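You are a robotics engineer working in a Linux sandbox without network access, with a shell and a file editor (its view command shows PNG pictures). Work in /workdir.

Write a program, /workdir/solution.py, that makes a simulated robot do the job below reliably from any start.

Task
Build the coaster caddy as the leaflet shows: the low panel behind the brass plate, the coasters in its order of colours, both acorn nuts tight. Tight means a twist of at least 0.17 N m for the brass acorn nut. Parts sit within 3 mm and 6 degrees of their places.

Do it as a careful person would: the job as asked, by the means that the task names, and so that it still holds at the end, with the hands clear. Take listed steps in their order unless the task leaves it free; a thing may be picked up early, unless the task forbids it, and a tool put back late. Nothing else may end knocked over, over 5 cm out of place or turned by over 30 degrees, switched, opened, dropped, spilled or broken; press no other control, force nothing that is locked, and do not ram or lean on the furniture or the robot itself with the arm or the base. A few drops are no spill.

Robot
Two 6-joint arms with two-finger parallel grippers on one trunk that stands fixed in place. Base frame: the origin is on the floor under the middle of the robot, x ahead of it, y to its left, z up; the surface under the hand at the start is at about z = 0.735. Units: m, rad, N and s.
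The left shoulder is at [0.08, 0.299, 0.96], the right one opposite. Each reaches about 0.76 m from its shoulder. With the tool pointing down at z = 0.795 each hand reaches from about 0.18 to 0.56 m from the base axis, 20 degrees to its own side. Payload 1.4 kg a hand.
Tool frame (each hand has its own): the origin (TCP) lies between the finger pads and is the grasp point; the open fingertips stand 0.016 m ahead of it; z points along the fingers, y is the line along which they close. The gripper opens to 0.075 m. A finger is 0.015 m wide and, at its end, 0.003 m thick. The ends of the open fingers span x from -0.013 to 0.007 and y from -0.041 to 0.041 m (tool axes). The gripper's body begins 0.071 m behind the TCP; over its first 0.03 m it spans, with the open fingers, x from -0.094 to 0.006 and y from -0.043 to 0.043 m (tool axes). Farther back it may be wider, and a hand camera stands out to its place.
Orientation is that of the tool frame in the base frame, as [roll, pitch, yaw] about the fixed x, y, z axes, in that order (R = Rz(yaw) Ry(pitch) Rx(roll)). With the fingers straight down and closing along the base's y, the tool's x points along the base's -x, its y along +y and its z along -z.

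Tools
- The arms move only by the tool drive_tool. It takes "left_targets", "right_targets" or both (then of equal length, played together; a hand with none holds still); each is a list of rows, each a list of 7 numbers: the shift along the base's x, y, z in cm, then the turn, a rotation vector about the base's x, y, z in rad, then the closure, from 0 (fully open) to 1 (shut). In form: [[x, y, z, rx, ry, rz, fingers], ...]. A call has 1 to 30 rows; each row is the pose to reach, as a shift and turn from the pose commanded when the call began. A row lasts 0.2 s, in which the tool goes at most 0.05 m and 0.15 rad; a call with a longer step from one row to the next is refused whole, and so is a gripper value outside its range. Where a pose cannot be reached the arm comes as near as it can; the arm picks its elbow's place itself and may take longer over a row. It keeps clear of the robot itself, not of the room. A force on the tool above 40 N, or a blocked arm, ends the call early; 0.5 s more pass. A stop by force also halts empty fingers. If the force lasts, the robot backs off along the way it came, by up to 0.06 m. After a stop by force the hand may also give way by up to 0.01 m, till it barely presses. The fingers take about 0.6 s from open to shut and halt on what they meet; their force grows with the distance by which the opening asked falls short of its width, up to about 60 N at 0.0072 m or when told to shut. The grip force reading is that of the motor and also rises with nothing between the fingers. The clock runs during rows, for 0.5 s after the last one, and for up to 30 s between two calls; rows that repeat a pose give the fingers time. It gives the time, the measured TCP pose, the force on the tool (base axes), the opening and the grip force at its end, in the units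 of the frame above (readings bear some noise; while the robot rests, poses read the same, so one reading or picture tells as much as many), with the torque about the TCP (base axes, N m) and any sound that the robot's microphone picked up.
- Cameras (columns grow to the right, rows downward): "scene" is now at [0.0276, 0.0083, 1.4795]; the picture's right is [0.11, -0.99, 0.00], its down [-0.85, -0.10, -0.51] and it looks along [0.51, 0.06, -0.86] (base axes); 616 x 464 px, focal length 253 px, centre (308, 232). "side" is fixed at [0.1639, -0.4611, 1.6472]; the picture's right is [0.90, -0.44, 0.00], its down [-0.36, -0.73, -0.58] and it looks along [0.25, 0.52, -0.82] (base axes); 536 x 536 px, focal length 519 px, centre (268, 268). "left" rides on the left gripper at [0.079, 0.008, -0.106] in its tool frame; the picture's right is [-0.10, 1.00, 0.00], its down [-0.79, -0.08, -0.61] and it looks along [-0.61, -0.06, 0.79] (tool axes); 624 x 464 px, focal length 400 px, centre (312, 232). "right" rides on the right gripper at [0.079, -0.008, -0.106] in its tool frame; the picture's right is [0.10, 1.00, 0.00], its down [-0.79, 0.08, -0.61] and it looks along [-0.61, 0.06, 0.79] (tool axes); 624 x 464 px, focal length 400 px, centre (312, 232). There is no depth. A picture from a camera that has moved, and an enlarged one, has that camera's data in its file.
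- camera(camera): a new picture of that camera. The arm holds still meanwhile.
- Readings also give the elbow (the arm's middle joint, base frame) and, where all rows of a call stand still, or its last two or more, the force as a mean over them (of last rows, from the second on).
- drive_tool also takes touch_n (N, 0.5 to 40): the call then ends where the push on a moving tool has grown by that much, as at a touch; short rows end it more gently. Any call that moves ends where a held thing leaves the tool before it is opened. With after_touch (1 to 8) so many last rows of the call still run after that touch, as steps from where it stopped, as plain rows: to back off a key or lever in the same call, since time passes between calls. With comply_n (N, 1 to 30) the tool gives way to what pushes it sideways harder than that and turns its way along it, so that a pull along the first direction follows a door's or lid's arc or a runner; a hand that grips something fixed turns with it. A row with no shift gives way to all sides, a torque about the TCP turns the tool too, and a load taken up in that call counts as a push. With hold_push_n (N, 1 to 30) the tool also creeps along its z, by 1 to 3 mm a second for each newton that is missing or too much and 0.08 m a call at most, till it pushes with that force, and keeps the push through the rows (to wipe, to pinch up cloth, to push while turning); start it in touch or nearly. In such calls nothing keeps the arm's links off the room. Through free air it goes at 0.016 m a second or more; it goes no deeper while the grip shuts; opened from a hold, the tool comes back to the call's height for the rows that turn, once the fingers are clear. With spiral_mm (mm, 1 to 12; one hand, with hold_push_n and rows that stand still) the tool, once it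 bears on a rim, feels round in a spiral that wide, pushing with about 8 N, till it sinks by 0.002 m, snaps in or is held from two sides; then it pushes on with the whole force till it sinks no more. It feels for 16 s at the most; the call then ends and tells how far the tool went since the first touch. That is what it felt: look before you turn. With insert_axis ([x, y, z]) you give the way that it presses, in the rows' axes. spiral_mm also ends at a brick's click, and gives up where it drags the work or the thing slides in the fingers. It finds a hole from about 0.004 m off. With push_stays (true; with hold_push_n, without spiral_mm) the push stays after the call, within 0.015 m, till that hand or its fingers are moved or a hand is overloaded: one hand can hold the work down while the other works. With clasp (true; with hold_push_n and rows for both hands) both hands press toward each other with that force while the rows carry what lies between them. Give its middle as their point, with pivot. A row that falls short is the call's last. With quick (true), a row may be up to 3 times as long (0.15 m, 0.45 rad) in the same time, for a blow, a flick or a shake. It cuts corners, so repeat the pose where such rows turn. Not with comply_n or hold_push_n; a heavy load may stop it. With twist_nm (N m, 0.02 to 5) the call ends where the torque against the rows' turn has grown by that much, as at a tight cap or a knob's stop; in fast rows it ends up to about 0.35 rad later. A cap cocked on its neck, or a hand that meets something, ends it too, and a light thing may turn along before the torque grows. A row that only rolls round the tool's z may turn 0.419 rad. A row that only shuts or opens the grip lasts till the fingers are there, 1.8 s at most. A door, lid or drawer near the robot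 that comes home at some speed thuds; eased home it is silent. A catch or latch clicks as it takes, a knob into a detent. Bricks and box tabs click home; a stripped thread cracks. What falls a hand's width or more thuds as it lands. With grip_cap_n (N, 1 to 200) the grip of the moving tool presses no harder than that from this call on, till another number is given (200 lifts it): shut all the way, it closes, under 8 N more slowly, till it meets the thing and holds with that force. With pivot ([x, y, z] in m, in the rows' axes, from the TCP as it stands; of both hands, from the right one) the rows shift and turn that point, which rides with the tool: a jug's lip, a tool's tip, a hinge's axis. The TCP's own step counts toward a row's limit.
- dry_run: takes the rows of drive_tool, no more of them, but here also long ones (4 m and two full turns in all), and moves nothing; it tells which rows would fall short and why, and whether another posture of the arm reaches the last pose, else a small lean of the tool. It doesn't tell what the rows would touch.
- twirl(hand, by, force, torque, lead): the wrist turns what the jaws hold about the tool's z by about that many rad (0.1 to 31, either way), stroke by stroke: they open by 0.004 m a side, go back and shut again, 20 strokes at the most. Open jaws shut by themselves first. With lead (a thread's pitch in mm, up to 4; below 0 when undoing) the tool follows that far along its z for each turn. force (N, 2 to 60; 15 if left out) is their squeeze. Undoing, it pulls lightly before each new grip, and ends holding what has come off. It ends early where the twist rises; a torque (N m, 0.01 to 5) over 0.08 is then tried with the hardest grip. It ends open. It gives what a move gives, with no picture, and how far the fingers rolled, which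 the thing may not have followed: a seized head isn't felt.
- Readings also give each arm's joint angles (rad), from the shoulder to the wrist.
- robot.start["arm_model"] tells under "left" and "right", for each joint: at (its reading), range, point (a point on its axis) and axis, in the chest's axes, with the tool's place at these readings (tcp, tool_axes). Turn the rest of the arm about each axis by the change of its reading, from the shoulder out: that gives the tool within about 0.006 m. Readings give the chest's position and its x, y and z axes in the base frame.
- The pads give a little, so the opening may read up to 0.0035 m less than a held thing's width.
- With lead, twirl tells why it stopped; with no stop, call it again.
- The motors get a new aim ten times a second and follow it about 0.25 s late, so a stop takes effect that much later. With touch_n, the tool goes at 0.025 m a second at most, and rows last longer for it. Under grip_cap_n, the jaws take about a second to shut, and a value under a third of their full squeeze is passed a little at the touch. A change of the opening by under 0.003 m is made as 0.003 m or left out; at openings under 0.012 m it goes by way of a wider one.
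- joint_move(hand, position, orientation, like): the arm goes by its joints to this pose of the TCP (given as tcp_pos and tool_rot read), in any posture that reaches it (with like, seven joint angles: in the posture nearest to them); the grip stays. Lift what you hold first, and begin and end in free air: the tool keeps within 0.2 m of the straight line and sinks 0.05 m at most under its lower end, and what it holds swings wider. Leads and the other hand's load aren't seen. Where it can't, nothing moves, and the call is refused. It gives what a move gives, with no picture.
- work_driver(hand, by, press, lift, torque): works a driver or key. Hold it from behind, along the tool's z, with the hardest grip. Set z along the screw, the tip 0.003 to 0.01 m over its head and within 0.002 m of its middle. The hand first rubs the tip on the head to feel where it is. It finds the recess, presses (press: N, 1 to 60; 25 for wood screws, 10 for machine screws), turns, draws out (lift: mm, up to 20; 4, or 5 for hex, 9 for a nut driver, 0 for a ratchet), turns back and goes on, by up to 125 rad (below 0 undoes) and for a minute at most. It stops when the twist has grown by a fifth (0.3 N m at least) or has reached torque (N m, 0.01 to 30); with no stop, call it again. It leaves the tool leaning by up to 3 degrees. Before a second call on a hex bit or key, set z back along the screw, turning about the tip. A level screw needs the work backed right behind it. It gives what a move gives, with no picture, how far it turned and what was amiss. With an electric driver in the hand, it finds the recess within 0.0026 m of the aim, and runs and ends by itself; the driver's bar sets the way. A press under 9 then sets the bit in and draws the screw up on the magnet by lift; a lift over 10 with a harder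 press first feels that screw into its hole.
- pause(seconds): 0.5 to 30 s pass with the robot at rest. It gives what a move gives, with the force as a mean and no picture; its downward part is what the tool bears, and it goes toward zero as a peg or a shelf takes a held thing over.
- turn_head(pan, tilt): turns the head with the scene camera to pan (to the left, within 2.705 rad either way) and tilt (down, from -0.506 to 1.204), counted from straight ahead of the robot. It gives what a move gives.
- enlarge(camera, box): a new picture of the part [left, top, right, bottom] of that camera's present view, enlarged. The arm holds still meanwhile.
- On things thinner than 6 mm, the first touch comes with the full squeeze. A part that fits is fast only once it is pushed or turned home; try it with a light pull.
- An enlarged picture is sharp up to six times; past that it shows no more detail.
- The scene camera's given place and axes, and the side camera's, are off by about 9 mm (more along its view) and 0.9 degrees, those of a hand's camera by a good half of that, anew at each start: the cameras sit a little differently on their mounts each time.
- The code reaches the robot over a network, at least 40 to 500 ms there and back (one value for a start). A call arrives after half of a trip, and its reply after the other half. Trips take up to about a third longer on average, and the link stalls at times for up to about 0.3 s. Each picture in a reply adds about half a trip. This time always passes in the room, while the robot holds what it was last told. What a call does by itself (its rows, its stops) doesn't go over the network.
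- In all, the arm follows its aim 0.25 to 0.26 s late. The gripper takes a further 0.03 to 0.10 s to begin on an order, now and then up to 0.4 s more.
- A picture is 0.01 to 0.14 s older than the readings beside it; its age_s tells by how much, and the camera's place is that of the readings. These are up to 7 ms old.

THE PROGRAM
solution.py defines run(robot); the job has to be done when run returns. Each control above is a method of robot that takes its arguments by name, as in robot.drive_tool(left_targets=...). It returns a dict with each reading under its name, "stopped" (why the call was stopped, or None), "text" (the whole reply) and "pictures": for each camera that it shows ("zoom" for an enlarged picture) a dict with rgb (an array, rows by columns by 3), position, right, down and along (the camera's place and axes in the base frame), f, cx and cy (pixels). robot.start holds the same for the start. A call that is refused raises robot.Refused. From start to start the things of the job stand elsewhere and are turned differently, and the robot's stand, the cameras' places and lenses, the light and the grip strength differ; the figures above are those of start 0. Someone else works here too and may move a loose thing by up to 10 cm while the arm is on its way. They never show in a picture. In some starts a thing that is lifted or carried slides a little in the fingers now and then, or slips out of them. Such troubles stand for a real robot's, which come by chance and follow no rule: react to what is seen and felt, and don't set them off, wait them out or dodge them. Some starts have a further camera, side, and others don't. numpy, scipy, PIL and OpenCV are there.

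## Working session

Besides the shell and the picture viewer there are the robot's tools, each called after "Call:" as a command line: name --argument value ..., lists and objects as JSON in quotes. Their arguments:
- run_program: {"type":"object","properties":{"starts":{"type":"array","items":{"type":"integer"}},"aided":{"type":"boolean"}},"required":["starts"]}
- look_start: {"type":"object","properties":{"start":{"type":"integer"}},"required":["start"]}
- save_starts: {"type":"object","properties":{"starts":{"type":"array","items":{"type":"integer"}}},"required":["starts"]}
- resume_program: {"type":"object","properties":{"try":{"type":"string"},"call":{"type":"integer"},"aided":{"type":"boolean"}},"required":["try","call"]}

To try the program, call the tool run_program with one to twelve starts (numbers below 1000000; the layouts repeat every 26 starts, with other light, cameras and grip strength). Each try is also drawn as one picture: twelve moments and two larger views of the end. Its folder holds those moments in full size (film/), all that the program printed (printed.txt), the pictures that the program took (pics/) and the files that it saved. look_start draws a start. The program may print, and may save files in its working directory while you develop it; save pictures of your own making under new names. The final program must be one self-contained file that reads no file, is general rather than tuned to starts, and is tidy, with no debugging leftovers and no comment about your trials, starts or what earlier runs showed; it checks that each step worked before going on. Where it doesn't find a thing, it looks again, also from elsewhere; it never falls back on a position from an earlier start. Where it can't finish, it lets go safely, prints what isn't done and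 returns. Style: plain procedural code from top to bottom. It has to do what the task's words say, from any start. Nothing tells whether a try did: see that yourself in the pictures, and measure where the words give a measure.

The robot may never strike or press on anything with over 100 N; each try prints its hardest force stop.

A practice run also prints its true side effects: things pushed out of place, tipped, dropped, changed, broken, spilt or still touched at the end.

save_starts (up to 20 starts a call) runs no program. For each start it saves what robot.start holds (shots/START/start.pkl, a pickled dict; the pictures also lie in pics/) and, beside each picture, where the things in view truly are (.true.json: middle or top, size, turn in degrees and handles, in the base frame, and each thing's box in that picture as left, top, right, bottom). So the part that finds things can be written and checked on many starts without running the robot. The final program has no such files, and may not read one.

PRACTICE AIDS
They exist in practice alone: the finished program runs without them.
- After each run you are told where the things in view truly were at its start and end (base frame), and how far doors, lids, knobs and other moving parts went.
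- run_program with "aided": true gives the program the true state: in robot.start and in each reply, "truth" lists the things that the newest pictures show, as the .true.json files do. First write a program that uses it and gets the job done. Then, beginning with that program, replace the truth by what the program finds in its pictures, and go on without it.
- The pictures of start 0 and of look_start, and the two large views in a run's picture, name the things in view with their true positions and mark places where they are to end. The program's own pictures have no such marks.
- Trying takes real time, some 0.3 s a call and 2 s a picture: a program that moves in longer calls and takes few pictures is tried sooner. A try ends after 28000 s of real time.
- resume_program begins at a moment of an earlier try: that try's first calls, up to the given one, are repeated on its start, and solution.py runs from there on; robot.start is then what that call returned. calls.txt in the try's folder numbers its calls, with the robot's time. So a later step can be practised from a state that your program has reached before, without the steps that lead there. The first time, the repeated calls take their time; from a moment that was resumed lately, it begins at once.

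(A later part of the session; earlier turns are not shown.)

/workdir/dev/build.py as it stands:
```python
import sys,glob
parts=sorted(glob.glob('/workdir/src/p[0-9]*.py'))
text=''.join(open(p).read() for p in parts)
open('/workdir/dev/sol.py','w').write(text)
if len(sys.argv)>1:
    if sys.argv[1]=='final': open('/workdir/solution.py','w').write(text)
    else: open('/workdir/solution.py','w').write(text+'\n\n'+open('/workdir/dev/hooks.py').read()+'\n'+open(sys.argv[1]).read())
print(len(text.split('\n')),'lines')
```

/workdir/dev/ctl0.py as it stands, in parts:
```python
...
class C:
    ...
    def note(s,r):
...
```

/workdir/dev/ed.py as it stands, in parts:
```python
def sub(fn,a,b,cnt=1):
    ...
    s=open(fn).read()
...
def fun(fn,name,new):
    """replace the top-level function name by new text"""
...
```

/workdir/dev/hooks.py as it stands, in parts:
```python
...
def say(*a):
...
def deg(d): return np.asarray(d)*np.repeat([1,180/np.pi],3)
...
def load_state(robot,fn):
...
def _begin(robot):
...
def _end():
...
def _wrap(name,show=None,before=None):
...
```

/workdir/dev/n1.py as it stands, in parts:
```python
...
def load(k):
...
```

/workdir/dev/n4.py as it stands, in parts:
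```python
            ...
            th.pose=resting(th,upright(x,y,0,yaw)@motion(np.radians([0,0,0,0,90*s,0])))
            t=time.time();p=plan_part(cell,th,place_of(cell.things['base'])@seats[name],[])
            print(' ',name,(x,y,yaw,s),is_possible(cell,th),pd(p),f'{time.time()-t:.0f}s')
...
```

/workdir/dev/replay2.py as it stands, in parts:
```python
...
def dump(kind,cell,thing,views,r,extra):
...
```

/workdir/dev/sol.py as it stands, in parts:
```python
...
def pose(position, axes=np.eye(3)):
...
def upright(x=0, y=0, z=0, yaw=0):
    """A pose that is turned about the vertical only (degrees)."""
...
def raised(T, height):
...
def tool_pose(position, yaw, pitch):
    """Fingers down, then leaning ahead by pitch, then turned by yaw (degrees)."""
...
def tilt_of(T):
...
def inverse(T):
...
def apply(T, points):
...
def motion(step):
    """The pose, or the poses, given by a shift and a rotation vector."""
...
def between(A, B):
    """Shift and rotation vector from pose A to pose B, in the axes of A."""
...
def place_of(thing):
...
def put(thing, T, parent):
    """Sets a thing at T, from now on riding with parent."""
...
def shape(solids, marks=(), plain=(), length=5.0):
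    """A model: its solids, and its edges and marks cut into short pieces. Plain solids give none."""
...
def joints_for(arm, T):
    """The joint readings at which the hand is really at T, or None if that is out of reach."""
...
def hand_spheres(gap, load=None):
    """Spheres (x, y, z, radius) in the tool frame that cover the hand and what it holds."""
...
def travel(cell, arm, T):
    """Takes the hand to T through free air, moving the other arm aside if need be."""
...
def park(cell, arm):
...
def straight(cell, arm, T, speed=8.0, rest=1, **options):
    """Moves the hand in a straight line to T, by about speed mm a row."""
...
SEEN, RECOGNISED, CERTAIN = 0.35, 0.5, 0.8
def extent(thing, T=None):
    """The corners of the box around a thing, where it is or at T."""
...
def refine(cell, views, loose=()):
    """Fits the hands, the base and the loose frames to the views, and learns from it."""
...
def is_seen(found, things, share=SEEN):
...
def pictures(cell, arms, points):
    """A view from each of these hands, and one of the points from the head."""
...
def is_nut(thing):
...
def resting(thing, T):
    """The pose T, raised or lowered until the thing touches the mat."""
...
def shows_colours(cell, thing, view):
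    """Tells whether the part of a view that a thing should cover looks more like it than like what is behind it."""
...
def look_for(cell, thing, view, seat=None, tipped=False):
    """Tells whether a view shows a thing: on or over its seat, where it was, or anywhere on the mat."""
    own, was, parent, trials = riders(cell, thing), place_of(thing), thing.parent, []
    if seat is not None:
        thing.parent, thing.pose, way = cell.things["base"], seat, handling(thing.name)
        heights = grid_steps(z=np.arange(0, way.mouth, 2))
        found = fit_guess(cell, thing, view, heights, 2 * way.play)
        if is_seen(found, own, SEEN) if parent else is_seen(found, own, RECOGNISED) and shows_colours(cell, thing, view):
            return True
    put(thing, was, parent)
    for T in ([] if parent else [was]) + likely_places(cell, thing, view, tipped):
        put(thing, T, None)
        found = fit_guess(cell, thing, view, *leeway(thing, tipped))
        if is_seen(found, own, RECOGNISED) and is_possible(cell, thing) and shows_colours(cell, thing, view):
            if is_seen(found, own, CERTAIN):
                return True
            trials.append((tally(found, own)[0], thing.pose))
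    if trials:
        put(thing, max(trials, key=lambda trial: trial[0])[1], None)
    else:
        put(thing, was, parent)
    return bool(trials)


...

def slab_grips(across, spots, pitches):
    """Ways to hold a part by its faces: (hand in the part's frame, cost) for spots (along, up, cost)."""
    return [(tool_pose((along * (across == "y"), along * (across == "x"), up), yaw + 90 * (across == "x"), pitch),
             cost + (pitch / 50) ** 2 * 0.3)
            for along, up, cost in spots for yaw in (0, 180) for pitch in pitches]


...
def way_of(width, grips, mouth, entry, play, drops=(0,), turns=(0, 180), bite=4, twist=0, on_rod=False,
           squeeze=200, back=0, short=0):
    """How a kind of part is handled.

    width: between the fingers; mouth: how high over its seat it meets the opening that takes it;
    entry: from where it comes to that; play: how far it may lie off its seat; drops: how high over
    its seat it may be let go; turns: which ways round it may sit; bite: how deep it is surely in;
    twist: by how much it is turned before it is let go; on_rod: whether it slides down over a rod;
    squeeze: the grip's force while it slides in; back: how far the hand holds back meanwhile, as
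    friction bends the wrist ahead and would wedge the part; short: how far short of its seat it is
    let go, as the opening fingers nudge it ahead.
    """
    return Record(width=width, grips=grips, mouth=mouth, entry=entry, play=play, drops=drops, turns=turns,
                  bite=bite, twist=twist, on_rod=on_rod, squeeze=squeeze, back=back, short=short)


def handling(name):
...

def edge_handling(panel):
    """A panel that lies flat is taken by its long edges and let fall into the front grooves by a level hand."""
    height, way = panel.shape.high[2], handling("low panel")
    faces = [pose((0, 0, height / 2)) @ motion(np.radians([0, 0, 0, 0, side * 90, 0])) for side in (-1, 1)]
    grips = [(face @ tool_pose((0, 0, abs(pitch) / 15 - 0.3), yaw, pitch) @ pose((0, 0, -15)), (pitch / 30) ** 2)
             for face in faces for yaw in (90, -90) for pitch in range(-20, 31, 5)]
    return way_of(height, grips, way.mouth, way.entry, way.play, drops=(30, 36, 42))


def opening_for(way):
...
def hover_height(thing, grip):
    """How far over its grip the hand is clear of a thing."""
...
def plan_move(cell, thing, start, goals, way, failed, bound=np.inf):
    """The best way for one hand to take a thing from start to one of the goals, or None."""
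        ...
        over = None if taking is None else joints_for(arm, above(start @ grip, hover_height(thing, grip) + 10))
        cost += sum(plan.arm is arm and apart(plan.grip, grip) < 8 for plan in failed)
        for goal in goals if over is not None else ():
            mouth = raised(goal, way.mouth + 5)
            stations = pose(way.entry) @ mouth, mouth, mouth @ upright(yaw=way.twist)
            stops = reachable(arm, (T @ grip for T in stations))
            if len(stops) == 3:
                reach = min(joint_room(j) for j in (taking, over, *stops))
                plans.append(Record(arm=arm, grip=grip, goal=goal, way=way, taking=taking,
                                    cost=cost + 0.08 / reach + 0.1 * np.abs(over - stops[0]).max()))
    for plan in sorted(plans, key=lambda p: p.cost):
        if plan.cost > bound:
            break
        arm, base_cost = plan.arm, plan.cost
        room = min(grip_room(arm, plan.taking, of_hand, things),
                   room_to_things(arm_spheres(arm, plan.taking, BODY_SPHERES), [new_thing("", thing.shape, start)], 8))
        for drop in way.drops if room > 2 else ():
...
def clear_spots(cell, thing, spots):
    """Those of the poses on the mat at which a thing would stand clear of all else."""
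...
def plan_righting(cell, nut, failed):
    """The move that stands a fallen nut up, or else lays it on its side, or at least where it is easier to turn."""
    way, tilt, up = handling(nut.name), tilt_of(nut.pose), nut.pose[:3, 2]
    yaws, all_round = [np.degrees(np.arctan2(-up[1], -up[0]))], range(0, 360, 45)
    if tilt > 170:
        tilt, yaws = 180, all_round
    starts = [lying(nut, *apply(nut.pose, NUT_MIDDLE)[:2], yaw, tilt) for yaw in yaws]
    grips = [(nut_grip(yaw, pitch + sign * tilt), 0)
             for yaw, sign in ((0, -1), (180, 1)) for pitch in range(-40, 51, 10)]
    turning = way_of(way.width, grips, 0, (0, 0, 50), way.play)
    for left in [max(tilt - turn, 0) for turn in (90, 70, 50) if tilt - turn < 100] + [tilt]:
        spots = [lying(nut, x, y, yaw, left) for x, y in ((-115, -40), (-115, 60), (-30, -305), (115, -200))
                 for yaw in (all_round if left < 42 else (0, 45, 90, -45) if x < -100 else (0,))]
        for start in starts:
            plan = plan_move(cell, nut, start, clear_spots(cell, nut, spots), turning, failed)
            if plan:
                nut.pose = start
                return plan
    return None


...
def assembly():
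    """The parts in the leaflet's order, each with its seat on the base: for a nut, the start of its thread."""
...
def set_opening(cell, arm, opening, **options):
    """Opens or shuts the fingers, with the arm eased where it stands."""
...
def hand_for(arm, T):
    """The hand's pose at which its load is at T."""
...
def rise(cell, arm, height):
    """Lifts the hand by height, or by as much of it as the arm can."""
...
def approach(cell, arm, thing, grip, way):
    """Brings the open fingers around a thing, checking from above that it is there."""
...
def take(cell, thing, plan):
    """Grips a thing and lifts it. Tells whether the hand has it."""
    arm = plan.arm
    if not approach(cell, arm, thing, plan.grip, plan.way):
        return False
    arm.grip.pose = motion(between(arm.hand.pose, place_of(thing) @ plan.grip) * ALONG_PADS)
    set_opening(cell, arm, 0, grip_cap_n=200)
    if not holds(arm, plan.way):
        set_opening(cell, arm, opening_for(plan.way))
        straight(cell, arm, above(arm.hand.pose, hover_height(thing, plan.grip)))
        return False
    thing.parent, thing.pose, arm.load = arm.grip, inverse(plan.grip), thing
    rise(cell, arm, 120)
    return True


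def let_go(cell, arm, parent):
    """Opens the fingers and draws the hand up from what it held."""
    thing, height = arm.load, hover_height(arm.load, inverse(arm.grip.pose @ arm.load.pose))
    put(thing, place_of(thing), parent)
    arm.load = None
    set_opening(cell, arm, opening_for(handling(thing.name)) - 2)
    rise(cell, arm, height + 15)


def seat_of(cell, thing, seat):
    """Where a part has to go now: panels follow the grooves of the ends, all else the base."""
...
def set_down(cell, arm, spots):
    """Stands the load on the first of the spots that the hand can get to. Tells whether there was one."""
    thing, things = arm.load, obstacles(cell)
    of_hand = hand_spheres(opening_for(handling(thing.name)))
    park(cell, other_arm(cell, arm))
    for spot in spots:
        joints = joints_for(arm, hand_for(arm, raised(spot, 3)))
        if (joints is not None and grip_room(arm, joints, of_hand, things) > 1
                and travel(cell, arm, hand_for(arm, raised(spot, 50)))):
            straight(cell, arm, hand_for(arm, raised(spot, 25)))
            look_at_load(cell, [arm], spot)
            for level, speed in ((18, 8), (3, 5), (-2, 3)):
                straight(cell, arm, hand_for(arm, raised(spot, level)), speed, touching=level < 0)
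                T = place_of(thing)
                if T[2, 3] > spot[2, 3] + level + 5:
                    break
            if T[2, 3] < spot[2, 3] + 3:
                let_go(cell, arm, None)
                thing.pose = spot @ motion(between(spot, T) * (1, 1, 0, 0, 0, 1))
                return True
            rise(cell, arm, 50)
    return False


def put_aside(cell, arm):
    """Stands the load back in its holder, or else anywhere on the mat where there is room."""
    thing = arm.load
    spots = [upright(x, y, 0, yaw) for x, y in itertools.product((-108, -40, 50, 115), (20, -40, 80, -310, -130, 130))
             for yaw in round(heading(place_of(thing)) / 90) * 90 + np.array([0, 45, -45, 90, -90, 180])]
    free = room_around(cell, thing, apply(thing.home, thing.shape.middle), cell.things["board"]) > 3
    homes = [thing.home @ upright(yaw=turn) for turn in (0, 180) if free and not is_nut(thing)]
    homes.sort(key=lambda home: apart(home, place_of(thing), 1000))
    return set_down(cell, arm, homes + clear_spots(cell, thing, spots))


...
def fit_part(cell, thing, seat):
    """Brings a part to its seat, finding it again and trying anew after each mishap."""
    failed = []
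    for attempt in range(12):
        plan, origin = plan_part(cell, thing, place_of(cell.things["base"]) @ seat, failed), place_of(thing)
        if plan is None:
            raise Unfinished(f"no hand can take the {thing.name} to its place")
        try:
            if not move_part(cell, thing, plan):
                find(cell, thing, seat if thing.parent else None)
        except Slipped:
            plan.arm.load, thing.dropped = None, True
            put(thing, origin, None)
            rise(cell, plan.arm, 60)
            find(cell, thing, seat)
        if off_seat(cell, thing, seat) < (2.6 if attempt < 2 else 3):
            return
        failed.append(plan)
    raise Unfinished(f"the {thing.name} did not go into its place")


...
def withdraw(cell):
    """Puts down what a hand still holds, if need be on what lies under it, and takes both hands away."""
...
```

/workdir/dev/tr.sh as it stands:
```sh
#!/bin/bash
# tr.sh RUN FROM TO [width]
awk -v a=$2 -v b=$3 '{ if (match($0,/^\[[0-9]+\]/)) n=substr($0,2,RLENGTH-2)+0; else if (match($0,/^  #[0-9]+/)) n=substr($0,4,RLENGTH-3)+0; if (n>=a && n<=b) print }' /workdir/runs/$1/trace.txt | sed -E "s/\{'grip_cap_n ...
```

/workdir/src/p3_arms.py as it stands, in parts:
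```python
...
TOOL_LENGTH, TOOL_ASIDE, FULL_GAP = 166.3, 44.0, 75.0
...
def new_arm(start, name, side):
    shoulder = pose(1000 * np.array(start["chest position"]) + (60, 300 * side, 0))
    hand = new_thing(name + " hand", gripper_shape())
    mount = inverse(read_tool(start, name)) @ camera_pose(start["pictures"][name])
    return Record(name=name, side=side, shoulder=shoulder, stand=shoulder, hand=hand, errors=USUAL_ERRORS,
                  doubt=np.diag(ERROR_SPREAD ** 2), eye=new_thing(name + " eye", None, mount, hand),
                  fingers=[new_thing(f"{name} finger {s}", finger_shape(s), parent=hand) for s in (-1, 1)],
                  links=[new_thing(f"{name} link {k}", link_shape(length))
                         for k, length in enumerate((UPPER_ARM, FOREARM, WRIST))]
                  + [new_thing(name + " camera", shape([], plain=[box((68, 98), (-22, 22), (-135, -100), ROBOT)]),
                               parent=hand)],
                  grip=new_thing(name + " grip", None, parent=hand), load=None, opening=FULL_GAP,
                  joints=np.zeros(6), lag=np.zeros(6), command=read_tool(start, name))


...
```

View /tmp/v1.png

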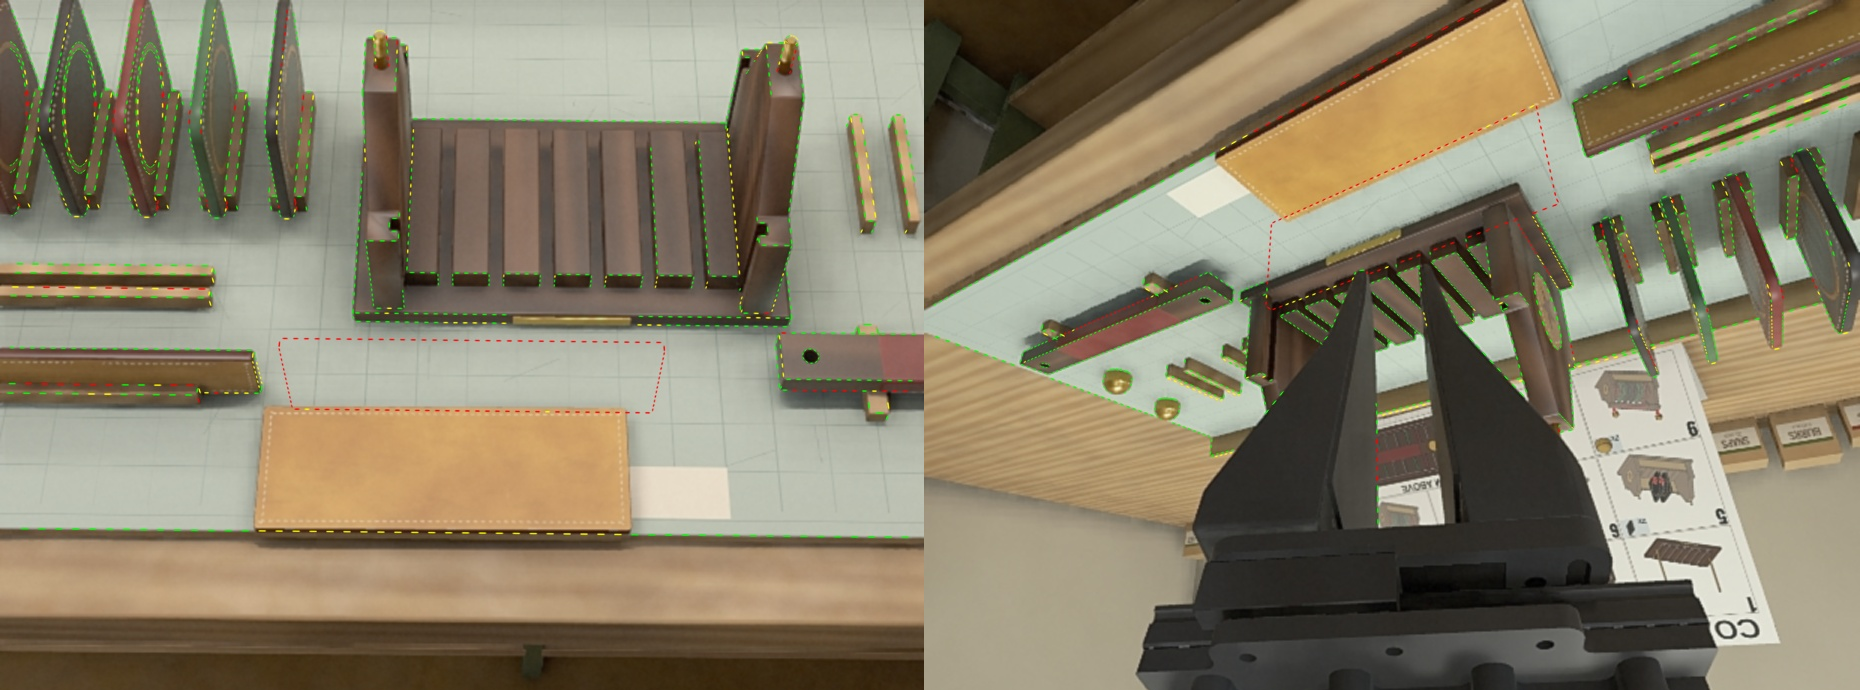

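```bash
cd /workdir/dev; export OMP_NUM_THREADS=1; python3 - <<'EOF'
from ed import *
fun('p6','edge_handling','''def edge_handling(panel):
    """A panel that lies on its back is taken by its long edges, and a level hand lets it fall into its grooves."""
    height, way = panel.shape.high[2], handling("low panel")
    face = pose((0, 0, height / 2)) @ inverse(ON_ITS_BACK)
    grips = [(face @ tool_pose((0, 0, abs(pitch) / 15 - 0.3), yaw, pitch) @ pose((0, 0, -15)), (pitch / 30) ** 2)
             for yaw in (90, -90) for pitch in range(-20, 31, 5)]
    return way_of(height, grips, way.mouth, way.entry, way.play, drops=(30, 36, 42))
''')
sub('p6','''def slab_grips(''','''ON_ITS_BACK = motion(np.radians([0, 0, 0, 0, -90, 0]))


def slab_grips(''')
fun('p6','plan_part','''def plan_stages(cell, thing, start, seat, way, spots, failed):
    """The best move from start: to the seat, or else to one of the spots from which that can be reached."""
    goals = [seat @ upright(yaw=turn) for turn in way.turns]
    direct = plan_move(cell, thing, start, goals, way, failed)
    best, bound = direct, 12 if direct is None else direct.cost - 1 - 15 / way.width
    staging = way_of(way.width, way.grips, 0, (0, 0, 40), way.play)
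    for spot in clear_spots(cell, thing, spots) if bound > 0 else ():
        second = plan_move(cell, thing, spot, goals, way, [], bound)
        first = second and plan_move(cell, thing, start, [spot], staging, failed, bound - second.cost)
        if first:
            first.cost += second.cost
            best, bound = first, first.cost
    return best


def plan_raising(cell, panel, failed):
    """The next move of a flat panel towards the front grooves, where it can be taken by its faces again.

    Its faces are alike and so are its long edges, so either may be counted as the upper one.
    """
    way, seat = edge_handling(panel), place_of(cell.things["base"]) @ assembly()["low panel"]
    start = panel.pose @ upright(yaw=180 * (panel.pose[2, 0] < 0))
    starts = [start, start @ motion([0, 0, way.width, np.pi, 0, 0])]
    spots = [resting(panel, upright(-125, y, 0, yaw) @ ON_ITS_BACK @ pose((0, 0, -way.width / 2)))
             for y in (20, -40, 80) for yaw in (0, 180)]
    plans = [plan_stages(cell, panel, T, seat, way, spots, failed) for T in starts]
    return min(filter(None, plans), key=lambda plan: plan.cost, default=None)


def plan_part(cell, thing, seat, failed):
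    """The next move of a part on its way to its seat, or None."""
    start = place_of(thing)
    if is_nut(thing) and tilt_of(start) > 30:
        return plan_righting(cell, thing, failed)
    if thing.name.endswith("panel") and abs(start[2, 0]) > 0.85:
        return plan_raising(cell, thing, failed)
    spots = [upright(-108, y, 0, yaw) for y in (20, -10, 50) for yaw in (0, 90, -90)]
    return plan_stages(cell, thing, start, seat, handling(thing.name), spots, failed)
''')
sub('p6','Record(arm=arm, grip=grip, goal=goal, way=way, taking=taking,','Record(arm=arm, grip=grip, start=start, goal=goal, way=way, taking=taking,')
sub('p6','''            if plan:
                nut.pose = start
                return plan
''','''            if plan:
                return plan
''')
# handling
sub('p7','''    arm = plan.arm
    if not approach(cell, arm, thing, plan.grip, plan.way):
        return False
''','''    arm = plan.arm
    put(thing, plan.start, thing.parent)
    if not approach(cell, arm, thing, plan.grip, plan.way):
        return False
''')
sub('p7','''    thing.parent, thing.pose, arm.load = arm.grip, inverse(plan.grip), thing
''','''    arm.load, arm.way, arm.origin = thing, plan.way, place_of(thing)
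    thing.parent, thing.pose = arm.grip, inverse(plan.grip)
''')
fun('p7','let_go','''def let_go(cell, arm, parent):
    """Opens the fingers and draws the hand up from what it held; back first, if a finger is under it."""
    thing, height = arm.load, hover_height(arm.load, inverse(arm.grip.pose @ arm.load.pose))
    put(thing, place_of(thing), parent)
    arm.load = None
    set_opening(cell, arm, opening_for(arm.way) - 2)
    if abs(arm.hand.pose[2, 1]) > 0.9:
        straight(cell, arm, arm.hand.pose @ pose((0, 0, -30)))
    rise(cell, arm, height + 15)
''')
sub('p7','of_hand = hand_spheres(opening_for(handling(thing.name)))\n    park','of_hand = hand_spheres(opening_for(arm.way))\n    park')
sub('p7','''    """Stands the load back in its holder, or else anywhere on the mat where there is room."""''','''    """Stands the load back in its holder, or else anywhere on the mat where there is room, or as it was found."""''')
sub('p7','homes + clear_spots(cell, thing, spots))','homes + clear_spots(cell, thing, spots + [arm.origin]))')
sub('p7','''        plan, origin = plan_part(cell, thing, place_of(cell.things["base"]) @ seat, failed), place_of(thing)
''','''        plan = plan_part(cell, thing, place_of(cell.things["base"]) @ seat, failed)
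''')
sub('p7','put(thing, origin, None)','put(thing, plan.start, None)')
sub('p7','for attempt in range(12):','for attempt in range(16):')
sub('p3','load=None, opening=FULL_GAP,\n','load=None, way=None, origin=None,\n                  opening=FULL_GAP, ')
sub('p3','opening=FULL_GAP,                   joints','opening=FULL_GAP, joints')
EOF
python3 build.py; grep -n "way=None" -A2 ../src/p3_arms.py
(python3 n4.py "[(500,-43),(450,57)]" > /tmp/a.txt &  python3 n4.py "[(500,-143)]" > /tmp/b.txt; wait); cat /tmp/a.txt /tmp/b.txt
```

```text
2008 lines
159:                  grip=new_thing(name + " grip", None, parent=hand), load=None, way=None, origin=None,
160-                  opening=FULL_GAP, joints=np.zeros(6), lag=np.zeros(6), command=read_tool(start, name))
161-
(500, -43)
  low panel (-112, 63, 0, -1) True l g[15.  1. 18.] z[ 1.   0.1 -0. ] x[-0.1  1.  -0. ] c3.6 d30 [-50.  -0.  10.] 1s
  low panel (-176, 63, 0, 1) True l g[15.  1. 18.] z[ 1.   0.1 -0. ] x[-0.1  1.  -0. ] c3.6 d30 [-50.  -0.  10.] 1s
  low panel (-108, 20, 10, -1) True l g[15. -0. 18.] z[ 1.  0. -0.] x[-0.  1. -0.] c3.8 d30 [-50.  -0.  10.] 1s
  low panel (-120, 245, 0, -1) True l g[15.  3. 18.] z[ 1.   0.2 -0. ] x[-0.2  1.  -0. ] c5.4 d30 [-50.  -0.  10.] 1s
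  low panel (-120, 150, 20, 1) False NONE 1s
  low panel (-100, 150, 90, 1) True NONE 1s
  low panel (-100, 150, 90, -1) True NONE 2s
  tall panel (-112, 63, 0, -1) True l g[15.  1. 32.] z[ 1.   0.1 -0. ] x[-0.1  1.  -0. ] c3.2 d30 [-50.  -0.  10.] 1s
  tall panel (-176, 63, 0, 1) True l g[15.  1. 32.] z[ 1.   0.1 -0. ] x[-0.1  1.  -0. ] c3.2 d30 [-50.  -0.  10.] 1s
  tall panel (-108, 20, 10, -1) True l g[15. -0. 32.] z[ 1.  0. -0.] x[-0.  1. -0.] c3.3 d30 [-50.  -0.  10.] 1s
  tall panel (-120, 245, 0, -1) True l g[15.  3. 32.] z[ 1.   0.2 -0. ] x[-0.2  1.  -0. ] c5.4 d30 [-50.  -0.  10.] 1s
  tall panel (-120, 150, 20, 1) False NONE 0s
  tall panel (-100, 150, 90, 1) False NONE 0s
  tall panel (-100, 150, 90, -1) False NONE 0s
(450, 57)
  low panel (-112, 63, 0, -1) True l g[15.  5. 18.] z[ 0.9  0.3 -0. ] x[-0.3  0.9 -0. ] c6.3 d42 [-50.  -0.  10.] 1s
  low panel (-176, 63, 0, 1) True l g[15.  5. 18.] z[ 0.9  0.3 -0. ] x[-0.3  0.9 -0. ] c6.3 d42 [-50.  -0.  10.] 1s
  low panel (-108, 20, 10, -1) True r g[15. -1. 18.] z[ 1.  -0.1 -0. ] x[-0.1 -1.   0. ] c5.8 d42 [-50.  -0.  10.] 1s
  low panel (-120, 245, 0, -1) True l g[15.  5. 18.] z[ 0.9  0.3 -0. ] x[-0.3  0.9 -0. ] c8.0 d42 [-50.  -0.  10.] 1s
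  low panel (-120, 150, 20, 1) False l g[15. -3. 18.] z[-0.  -0.2 -1. ] x[ 0.  -1.   0.2] c8.7 d0 [-143.   80.    3.] 1s
  low panel (-100, 150, 90, 1) True NONE 1s
  low panel (-100, 150, 90, -1) True NONE 1s
  tall panel (-112, 63, 0, -1) True l g[15.  5. 32.] z[ 0.9  0.3 -0. ] x[-0.3  0.9 -0. ] c5.3 d42 [-50.  -0.  10.] 0s
  tall panel (-176, 63, 0, 1) True l g[15.  5. 32.] z[ 0.9  0.3 -0. ] x[-0.3  0.9 -0. ] c5.3 d42 [-50.  -0.  10.] 0s
  tall panel (-108, 20, 10, -1) True r g[15. -3. 32.] z[ 1.  -0.2  0. ] x[-0.2 -1.   0. ] c4.4 d30 [-50.  -0.  10.] 0s
  tall panel (-120, 245, 0, -1) True NONE 0s
  tall panel (-120, 150, 20, 1) False l g[15.  3. 32.] z[ 0.   0.2 -1. ] x[0.  1.  0.2] c8.9 d0 [-157.   20.    3.] 0s
  tall panel (-100, 150, 90, 1) False NONE 0s
  tall panel (-100, 150, 90, -1) False NONE 0s
(500, -143)
  low panel (-112, 63, 0, -1) True l g[15. -1. 18.] z[ 1.  -0.1 -0. ] x[ 0.1  1.  -0. ] c3.8 d30 [-50.  -0.  10.] 1s
  low panel (-176, 63, 0, 1) True l g[15. -1. 18.] z[ 1.  -0.1 -0. ] x[ 0.1  1.  -0. ] c3.6 d30 [-50.  -0.  10.] 1s
  low panel (-108, 20, 10, -1) True r g[15.  0. 18.] z[ 0.  0. -1.] x[ 0. -1. -0.] c3.9 d0 [-143.   80.    3.] 1s
  low panel (-120, 245, 0, -1) True l g[15.  3. 18.] z[ 1.   0.2 -0. ] x[-0.2  1.  -0. ] c5.3 d30 [-50.  -0.  10.] 1s
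  low panel (-120, 150, 20, 1) False r g[15.  1. 18.] z[-0.   0.1 -1. ] x[-0.  -1.  -0.1] c4.1 d0 [-143.   80.    3.] 1s
  low panel (-100, 150, 90, 1) True NONE 1s
  low panel (-100, 150, 90, -1) True NONE 1s
  tall panel (-112, 63, 0, -1) True l g[15. -1. 32.] z[ 1.  -0.1 -0. ] x[ 0.1  1.  -0. ] c3.4 d30 [-50.  -0.  10.] 0s
  tall panel (-176, 63, 0, 1) True l g[15. -1. 32.] z[ 1.  -0.1 -0. ] x[ 0.1  1.  -0. ] c3.4 d30 [-50.  -0.  10.] 1s
  tall panel (-108, 20, 10, -1) True NONE 0s
  tall panel (-120, 245, 0, -1) True l g[15.  3. 32.] z[ 1.   0.2 -0. ] x[-0.2  1.  -0. ] c5.3 d30 [-50.  -0.  10.] 0s
  tall panel (-120, 150, 20, 1) False NONE 0s
  tall panel (-100, 150, 90, 1) False NONE 0s
  tall panel (-100, 150, 90, -1) False NONE 0s
```

```bash
cd /workdir/dev; export OMP_NUM_THREADS=1; python3 - <<'EOF'
from ed import *
sub('p6','squeeze=200, back=0, short=0):','squeeze=200, back=0, short=0, sink=0):')
sub('p6','''    let go, as the opening fingers nudge it ahead.
''','''    let go, as the opening fingers nudge it ahead; sink: how far the fingertips go on, to the mat,
    before they shut.
''')
sub('p6','back=back, short=short)','back=back, short=short, sink=sink)')
sub('p6','way.play, drops=(30, 36, 42))','way.play, drops=(30, 36, 42), sink=3)')
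sub('p6','staging = way_of(way.width, way.grips, 0, (0, 0, 40), way.play)','staging = way_of(way.width, way.grips, 0, (0, 0, 40), way.play, sink=way.sink)')
sub('p7','''        return False
    arm.grip.pose = motion(between(arm.hand.pose''','''        return False
    if plan.way.sink:
        straight(cell, arm, raised(place_of(thing) @ plan.grip, -plan.way.sink), touching=True)
    arm.grip.pose = motion(between(arm.hand.pose''')
sub('p5','''        if is_seen(found, own, SEEN) if parent else is_seen(found, own, RECOGNISED) and shows_colours(cell, thing, view):''','''        if is_seen(found, own, SEEN if parent else RECOGNISED) and shows_colours(cell, thing, view):''')
EOF
python3 build.py; cat /tmp/r115.txt; ls /tmp/finds/032_start115 | grep before | tr '\n' ' '; (timeout 560 python3 replay.py 032_start110 > /tmp/r110.txt 2>&1 &) ; cat > n6.py <<'EOF'
from n1 import *
for f in sorted(glob.glob('/tmp/finds/032_start115/before*.pkl'))[2:int(sys.argv[1])]:
    out=[]
    for tipped in (False,True):
        cell,name,views,_,extra=pickle.load(open(f,'rb'));th=cell.things[name]
        if name!='tall panel': continue
        t=time.time();r=look_for(cell,th,views[0],extra[0],tipped)
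        out.append(f"{r} {apply(place_of(th),np.array([0,0,32.])).round(1) if r else ''} {f'tilt {tilt_of(place_of(th)):.1f}' if r else ''} {getattr(th.parent,'name','')} {time.time()-t:.0f}s")
    print(f.split('/')[-1],extra[0] is not None,out)
EOF
python3 n6.py 12
```

```text
2011 lines
before0034_1.pkl before0035_3.pkl before0036_5.pkl before0037_7.pkl before0189_14.pkl before0190_16.pkl before0191_18.pkl before0193_20.pkl before0201_23.pkl before0202_25.pkl before0203_27.pkl before0205_29.pkl before0210_32.pkl before0211_34.pkl before0212_36.pkl before0214_38.pkl before0219_41.pkl before0220_43.pkl before0221_45.pkl before0223_47.pkl before0228_50.pkl before0229_52.pkl before0036_5.pkl False []
before0037_7.pkl False []
before0189_14.pkl True ['False    6s', 'True [-144.8   63.2    5.7] tilt 90.6  69s']
before0190_16.pkl True ['False    9s', 'False    75s']
before0191_18.pkl True ['False    9s', 'True [-144.3   63.8    4.3] tilt 91.1  46s']
before0193_20.pkl True ['False    7s', 'True [-144.4   64.1    4. ] tilt 90.0  62s']
before0201_23.pkl True ['False   base 5s', 'False   base 49s']
before0202_25.pkl True ['False   base 6s', 'False   base 46s']
before0203_27.pkl True ['False   base 6s', 'True [-144.3   63.8    4.2] tilt 91.1  40s']
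before0205_29.pkl True ['False   base 8s', 'False   base 71s']
```

```bash
cd /workdir/dev; export OMP_NUM_THREADS=1; cat > e13.py <<'EOF'
DROPS={'tall panel':(-108,45,6,-20),'low panel':(-112,30,6,-25)}
_wrap('look_at_load',lambda r,cell,arms,goal:note('LOAD',deg(between(np.eye(4),arms[0].grip.pose))))
_wrap('set_down',lambda r,*a:note('SET_DOWN',r))
_take=take
def take(cell,thing,plan):
    r=_take(cell,thing,plan);arm=plan.arm
    if r and plan.way.sink: refine(cell,pictures(cell,[arm],extent(arm.load)))
    if r and thing.name in DROPS:
        x,y,z,turn=DROPS.pop(thing.name)
        for yaw in (0,180):
            T=upright(x,y,z)@motion(np.radians([0,0,0,0,turn,0]))@upright(yaw=yaw)
            if joints_for(arm,hand_for(arm,T)) is not None and travel(cell,arm,hand_for(arm,raised(T,40))): break
        else: note('NO DROP');return r
        straight(cell,arm,hand_for(arm,T))
        plan.start=upright(x,y,0,yaw)
        arm.load=None;set_opening(cell,arm,70);rise(cell,arm,100);set_opening(cell,arm,0)
        note('DROPPED',thing.name)
        raise Slipped
    return r
def run(robot):
    robot=_begin(robot)
    _pk.dump(robot.start,open('start.pkl','wb'))
    cell=load_state(robot,'/workdir/runs/022_start101/state_0125_left_end.pkl');seats=assembly()
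    try:
        for name in ('tall panel','low panel'): fit_part(cell,cell.things[name],seats[name])
        for arm in cell.arms: park(cell,arm)
    except Unfinished as e:
        say(e);withdraw(cell)
    except Exception: say(_tb.format_exc())
    _end()
EOF
python3 build.py e13.py; ls /workdir/runs/022_start101/*.pkl
```

```text
2011 lines
/workdir/runs/022_start101/log.pkl
/workdir/runs/022_start101/start.pkl
/workdir/runs/022_start101/state_0037_ready.pkl
/workdir/runs/022_start101/state_0071_right_end.pkl
/workdir/runs/022_start101/state_0125_left_end.pkl
/workdir/runs/022_start101/state_0175_tall_panel.pkl
/workdir/runs/022_start101/state_0207_low_panel.pkl
/workdir/runs/022_start101/state_0233_first_black_coaster.pkl
/workdir/runs/022_start101/state_0259_second_black_coaster.pkl
/workdir/runs/022_start101/state_0284_first_green_coaster.pkl
/workdir/runs/022_start101/state_0310_second_green_coaster.pkl
/workdir/runs/022_start101/state_0336_first_burgundy_coaster.pkl
/workdir/runs/022_start101/state_0361_second_burgundy_coaster.pkl
/workdir/runs/022_start101/state_0392_handle.pkl
/workdir/runs/022_start101/state_0418_right_nut.pkl
/workdir/runs/022_start101/state_0517_tight_right_nut.pkl
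/workdir/runs/022_start101/state_0542_left_nut.pkl
/workdir/runs/022_start101/state_0647_tight_left_nut.pkl
```

Call:
resume_program --try "022_start101" --call 125

```text
start 101: the program ran to its end; ended at 958 s after 281 calls; force stops 0; side effects: none; picture: runs/033_start101/film.png
truly, at the start (base frame, m): walnut caddy end middle [0.53, -0.213, 0.806], turned 90.0 degrees; walnut caddy end middle [0.53, -0.283, 0.806], turned 90.0 degrees; tall leather panel middle [0.455, 0.202, 0.776], turned -90.0 degrees; low leather panel middle [0.4, 0.202, 0.762], turned -90.0 degrees; small burgundy coaster middle [0.54, 0.181, 0.789], turned -90.0 degrees; small green coaster middle [0.54, 0.292, 0.789], turned -90.0 degrees; small black coaster middle [0.54, 0.107, 0.789], turned -90.0 degrees; small black coaster middle [0.54, 0.218, 0.789], turned -90.0 degrees; small green coaster middle [0.54, 0.144, 0.789], turned -90.0 degrees; small burgundy coaster middle [0.54, 0.255, 0.789], turned -90.0 degrees; caddy handle middle [0.41, -0.253, 0.76], turned -90.0 degrees; brass acorn nut middle [0.485, -0.353, 0.754], turned -90.0 degrees; brass acorn nut middle [0.542, -0.343, 0.754], turned -127.0 degrees; caddy base middle [0.5, -0.043, 0.822], turned -90.0 degrees; caddy project board middle [0.5, -0.043, 0.752], turned -90.0 degrees; brass letter y type middle [0.57, 0.438, 0.754], turned 87.0 degrees
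truly, at the end (base frame, m): walnut caddy end middle [0.499, 0.051, 0.816], turned -90.0 degrees; walnut caddy end middle [0.499, -0.137, 0.816], turned 90.0 degrees; tall leather panel middle [0.549, -0.043, 0.786], turned -90.0 degrees; low leather panel middle [0.367, -0.015, 0.747], turned -90.0 degrees; small burgundy coaster middle [0.54, 0.181, 0.789], turned -90.0 degrees; small green coaster middle [0.54, 0.292, 0.789], turned -90.0 degrees; small black coaster middle [0.54, 0.107, 0.789], turned -90.0 degrees; small black coaster middle [0.54, 0.218, 0.789], turned -90.0 degrees; small green coaster middle [0.54, 0.144, 0.789], turned -90.0 degrees; small burgundy coaster middle [0.54, 0.255, 0.789], turned -90.0 degrees; caddy handle middle [0.411, -0.252, 0.76], turned -89.0 degrees; brass acorn nut middle [0.485, -0.353, 0.754], turned -90.0 degrees; brass acorn nut middle [0.542, -0.343, 0.754], turned -126.0 degrees; brass letter y type middle [0.57, 0.438, 0.754], turned 87.0 degrees; brass letter h type middle [0.57, 0.378, 0.754], turned 0.0 degrees; brass star type middle [0.57, 0.497, 0.754], turned -86.0 degrees
the low panel did not go into its place
```

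```bash
cd /workdir; dev/tr.sh 033_start101 125 420 140 | grep -vE "SNAP|LOOK_FOR.*False|-> err" | awk 'NR>14' | head -110
```

```text
[138] DROPPED tall panel
 #139 t310.4 l5 F[0.1, 0.8, -1.5] Mz-0.02 gap 0.0 36.7 
 #140 t316.6 l27 F[0.9, 0.6, -0.1] Mz0.0 gap 0.0 36.7 
[141] look board:318/0.77 base:266/0.88 rel base [-0.29 -0.23 0.04]
[142] look board:260/0.91 base:155/0.85 rel base [-0.29 -0.08 0. ]
[143] look board:373/0.80 base:146/0.88 rel base [-0.53 -0.43 -0.05]
 #144 t340.8 l21 F[1.4, 0.5, 0.3] Mz-0.02 gap 0.0 36.0 
[145] look board:404/0.76 base:275/0.89 rel base [-0.64 -0.37 -0.03]
 #146 t353.7 l15 F[-0.1, 2.4, -1.0] Mz0.0 gap 0.0 36.6 
[147] look board:344/0.71 base:260/0.93 rel base [-0.81 0.06 -0.02]
 #148 t369.1 l28 F[2.6, -0.8, 0.5] Mz0.0 gap 0.0 37.0 
[149] look board:139/0.95 base:266/0.88 rel base [-0.37 -0.29 -0.05]
 #150 t380.0 l18 F[0.5, -0.2, -0.1] Mz-0.01 gap 0.0 36.8 
 #151 t385.0 r21 F[-0.3, 0.3, 0.5] Mz0.06 gap 75.0 0.0 
[152] look board:266/0.71 base:296/0.94 rel base [-0.73 -0.1 0.03]
 #153 t396.3 r14 F[-0.3, -1.1, -1.3] Mz0.0 gap 75.0 0.1 
[154] look board:395/0.73 base:327/0.95 rel base [-0.9 0.01 0.12]
 #155 t410.4 r27 F[1.7, 0.0, -0.3] Mz-0.02 gap 75.0 0.0 
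[156] look board:197/0.77 base:322/0.90 rel base [-0.28 -0.18 0.1 ]
 #157 t421.0 r17 F[0.1, 0.0, -2.0] Mz-0.02 gap 75.0 0.1 
[158] look board:318/0.76 base:266/0.87 rel base [-0.28 -0.22 0.04]
[158] LOOK_FOR tall panel True [-112.19 45.37 5.65 -0.28 -90.79 -0.12] None
[158] PLAN tall panel l at [15. 3. 32.] yaw 53 pitch -90 goal [-51. -0. 10.] -180 cost 3.31 drop 30
 #159 t458.1 l30 F[0.0, 1.6, 0.4] Mz-0.02 gap 73.2 0.0 
[161] look board:26/0.88 base:109/0.88 tall panel:175/0.75 rel base [-0.13 -0.23 0.09]
 #162 t461.5 l3 F[0.8, -0.8, 1.9] Mz-0.01 gap 73.2 0.1 
 #163 t463.9 l8 F[-1.8, 1.4, -0.3] Mz0.0 gap 73.2 0.1 
 #164 t465.0 l2 F[1.0, -1.6, -1.3] Mz0.0 gap 73.2 0.1 
 #165 t466.1 l2 F[-0.2, 1.3, 0.2] Mz0.01 gap 73.2 0.1 
 #166 t467.4 l3 F[-2.1, 1.6, 0.2] Mz0.01 gap 62.9 51.8 
 #167 t470.3 l11 F[1.7, -1.7, -0.6] Mz0.0 gap 62.9 52.0 
[167] TAKE tall panel True
[169] look board:40/1.00 base:203/0.93 tall panel:134/0.61 rel base [-0.76 -0.17 0.17] grip [1.23 0. -1.51 0. 0.24 0. ]
 #170 t478.4 l30 F[-0.1, 0.0, 0.0] Mz-0.02 gap 62.9 51.9 
 #171 t479.5 l2 F[-0.5, 1.4, 0.8] Mz-0.01 gap 62.9 52.4 
 #172 t483.5 r15 F[-1.3, -1.0, -0.4] Mz0.0 gap 75.0 0.0 
[175] look board:157/0.90 base:641/0.86 tall panel:231/0.74 right end:171/0.88 left end:97/0.73 rel [11.29 0.44 98.71 -0.81 -0.6 -1.45] base
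[175] LOAD [1.21 0.01 0.91 0.21 -1.23 0.48]
 #176 t487.9 l5 F[0.0, -0.8, -1.5] Mz-0.01 gap 62.9 51.7 
[176] -> rel [-0.07 1.11 72.55 0.07 0.04 -0. ]
[179] look board:199/0.81 base:561/0.85 tall panel:223/0.70 right end:179/0.88 left end:100/0.85 rel [-0.18 0.27 72.35 -0.03 0.03 0.06] base
[179] LOAD [1.29 -0.02 0.98 0.19 -1.27 0.44]
 #180 t491.6 l3 F[0.3, 1.8, 0.3] Mz0.03 gap 62.9 52.1 
[180] -> rel [-0.43 -0.22 68.11 -0.17 -0.1 0.11]
 #181 t493.1 l4 F[0.4, 1.1, -0.1] Mz0.01 gap 62.9 51.8 
[181] -> rel [-0.04 -0.46 61.84 0.03 -0.11 0.08]
[181] MOUTH tall panel True
[181] ENTER True
 #182 t494.6 l4 F[-1.1, 1.5, 0.2] Mz0.01 gap 62.9 51.6 
[182] -> rel [0.01 0.03 45.61 0.01 -0.2 0.05]
 #183 t496.1 l4 F[-0.6, 0.8, 1.1] Mz0.02 gap 62.9 51.4 
[183] -> rel [0.35 -0.84 31.7 0.44 0.34 -0.19]
 #184 t497.2 l2 F[-0.7, 0.1, -0.9] Mz-0.03 gap 62.9 51.8 
[184] -> rel [-0.16 0.41 30.17 0.46 0.13 -0.06]
 #185 t498.7 l3 F[0.4, 0.4, 1.0] Mz-0.04 gap 70.9 0.0 
 #186 t500.4 l5 F[0.3, -0.8, -1.1] Mz0.02 gap 70.9 0.0 
 #187 t502.5 l7 F[-0.3, -1.0, -1.7] Mz0.04 gap 70.9 0.1 
[190] look board:141/0.87 base:414/0.77 tall panel:127/0.96 rel [0.51 0.52 -0.48 -0.05 -0.17 -0.12] base [-0.31 -0.17 0.02]
[190] INSERT tall panel True [0.51 0.52 -0.48 -0.05 -0.17 -0.12]
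[190] PLAN tall panel r at [0. 0. 44.] yaw -90 pitch 45 goal [50. -0. 10.] -180 cost 1.17 drop 0
 #191 t512.2 l30 F[0.5, -0.4, 0.6] Mz0.04 gap 70.9 0.1 
 #192 t516.7 l19 F[0.0, 0.9, 0.4] Mz-0.02 gap 70.9 0.0 
 #193 t520.1 r13 F[-1.5, -0.6, 0.4] Mz-0.05 gap 15.1 0.1 
[195] look board:85/0.96 base:192/0.84 tall panel:83/0.89 rel base [-0.25 -0.23 0.03]
 #196 t522.3 r3 F[0.8, 0.6, -0.2] Mz-0.02 gap 15.1 0.1 
 #197 t524.4 r7 F[1.0, -0.2, 0.7] Mz0.0 gap 15.1 0.0 
 #198 t525.9 r3 F[-1.5, -1.0, 0.2] Mz0.03 gap 5.3 52.2 
 #199 t528.6 r10 F[1.1, 0.4, -0.7] Mz0.02 gap 5.3 52.7 
[199] TAKE tall panel True
 #200 t531.2 r9 F[-2.2, 0.6, -1.2] Mz0.0 gap 5.3 52.3 
 #201 t536.0 l19 F[-0.8, 1.1, 0.5] Mz-0.01 gap 74.9 0.0 
[204] look board:246/0.91 base:385/0.86 tall panel:133/0.91 right end:133/0.80 left end:161/0.84 rel [27.86 0.38 167.8 -0.3 0.31 -0.38] base
[204] LOAD [0. 0.1 -0.32 -0.09 0.03 -0.12]
 #205 t540.9 r14 F[0.5, -0.9, -0.7] Mz-0.01 gap 5.3 52.2 
[205] -> rel [0.08 0.3 73.3 0.33 -0.2 -0.08]
[208] look board:212/0.92 base:459/0.90 tall panel:132/0.92 right end:124/0.86 left end:185/0.76 rel [0.05 0.34 73.14 0.2 -0.21 -0.12] base 
[208] LOAD [0.39 0.02 -0.37 -0.04 -0.09 -0.11]
 #209 t543.7 r3 F[1.0, 0.4, -0.4] Mz-0.02 gap 5.3 51.6 
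[209] -> rel [-0.26 0.55 68.03 0.24 -0.32 -0.14]
 #210 t545.2 r4 F[0.4, -0.1, -0.9] Mz-0.05 gap 5.3 52.0 
[210] -> rel [0.61 0.87 59.72 0.15 -0.02 -0.01]
[210] MOUTH tall panel True
[210] ENTER True
 #211 t546.7 r4 F[-1.3, -0.1, 0.3] Mz-0.01 gap 5.3 51.3 
[211] -> rel [0.06 1.1 46.21 0.12 0.33 -0.06]
 #212 t548.6 r6 F[-2.0, -0.9, 0.4] Mz0.02 gap 5.3 51.5 
[212] -> rel [-0.21 -1.33 17.25 -0.33 -0.19 0.17]
[215] look board:189/0.92 base:397/0.83 tall panel:89/0.88 right end:127/0.84 left end:150/0.79 rel [0.28 -2.03 17.35 -0.27 -0.32 0.15] base
[215] LOAD [0.01 0.04 -0.51 -0.04 -0.06 0.06]
 #216 t552.5 r4 F[2.0, 1.1, -0.7] Mz0.04 gap 5.3 52.0 
[216] -> rel [0.7 -0.52 0.4 -0.17 -0.31 0.12]
 #217 t554.0 r3 F[2.1, 0.5, -1.2] Mz0.0 gap 13.3 0.0 
 #218 t555.8 r6 F[-1.6, 0.3, -0.2] Mz-0.04 gap 13.3 0.0 
[221] look board:252/0.92 base:625/0.85 tall panel:102/0.95 rel [0.8 -1.27 -0.04 -0.19 -0.1 0.23] base [-0.48 -0.17 0.2 ]
[221] INSERT tall panel True [0.8 -1.27 -0.04 -0.19 -0.1 0.23]
[221] FITTED tall panel 1.38
[221] PLAN low panel r at [0. 0. 33.] yaw 90 pitch 50 goal [-51. -0. 10.] 0 cost 1.36 drop 6
 #222 t563.2 l18 F[0.0, -0.3, -0.2] Mz-0.03 gap 74.9 0.1 
 #223 t570.5 r30 F[1.5, 1.9, 0.1] Mz-0.01 gap 13.3 0.1 
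 #224 t572.1 r4 F[0.0, 0.5, 0.3] Mz-0.01 gap 13.3 0.1 
[226] look board:221/0.76 base:0/0.00 low panel:96/0.80 rel base [-0.48 -0.17 0.2 ]
 #227 t574.6 r3 F[-0.2, -1.6, 0.2] Mz0.0 gap 13.3 0.1 
 #228 t576.2 r4 F[-1.0, -1.4, -0.1] Mz0.01 gap 13.3 0.1 
 #229 t577.7 r3 F[0.1, 0.7, 1.7] Mz0.04 gap 4.9 52.0 
 #230 t580.4 r10 F[-1.0, -1.1, -0.7] Mz0.0 gap 4.9 52.4 
[230] TAKE low panel True
 #231 t584.3 r15 F[0.9, 0.2, -1.6] Mz-0.02 gap 4.9 51.9 
 #232 t586.2 r6 F[-0.3, 0.3, -0.2] Mz0.0 gap 4.9 51.9 
 #233 t588.2 r3 F[0.2, 0.5, -0.6] Mz-0.02 gap 70.2 0.1 
 #234 t590.8 r9 F[-0.1, 1.1, -1.6] Mz0.03 gap 70.2 0.0 
```

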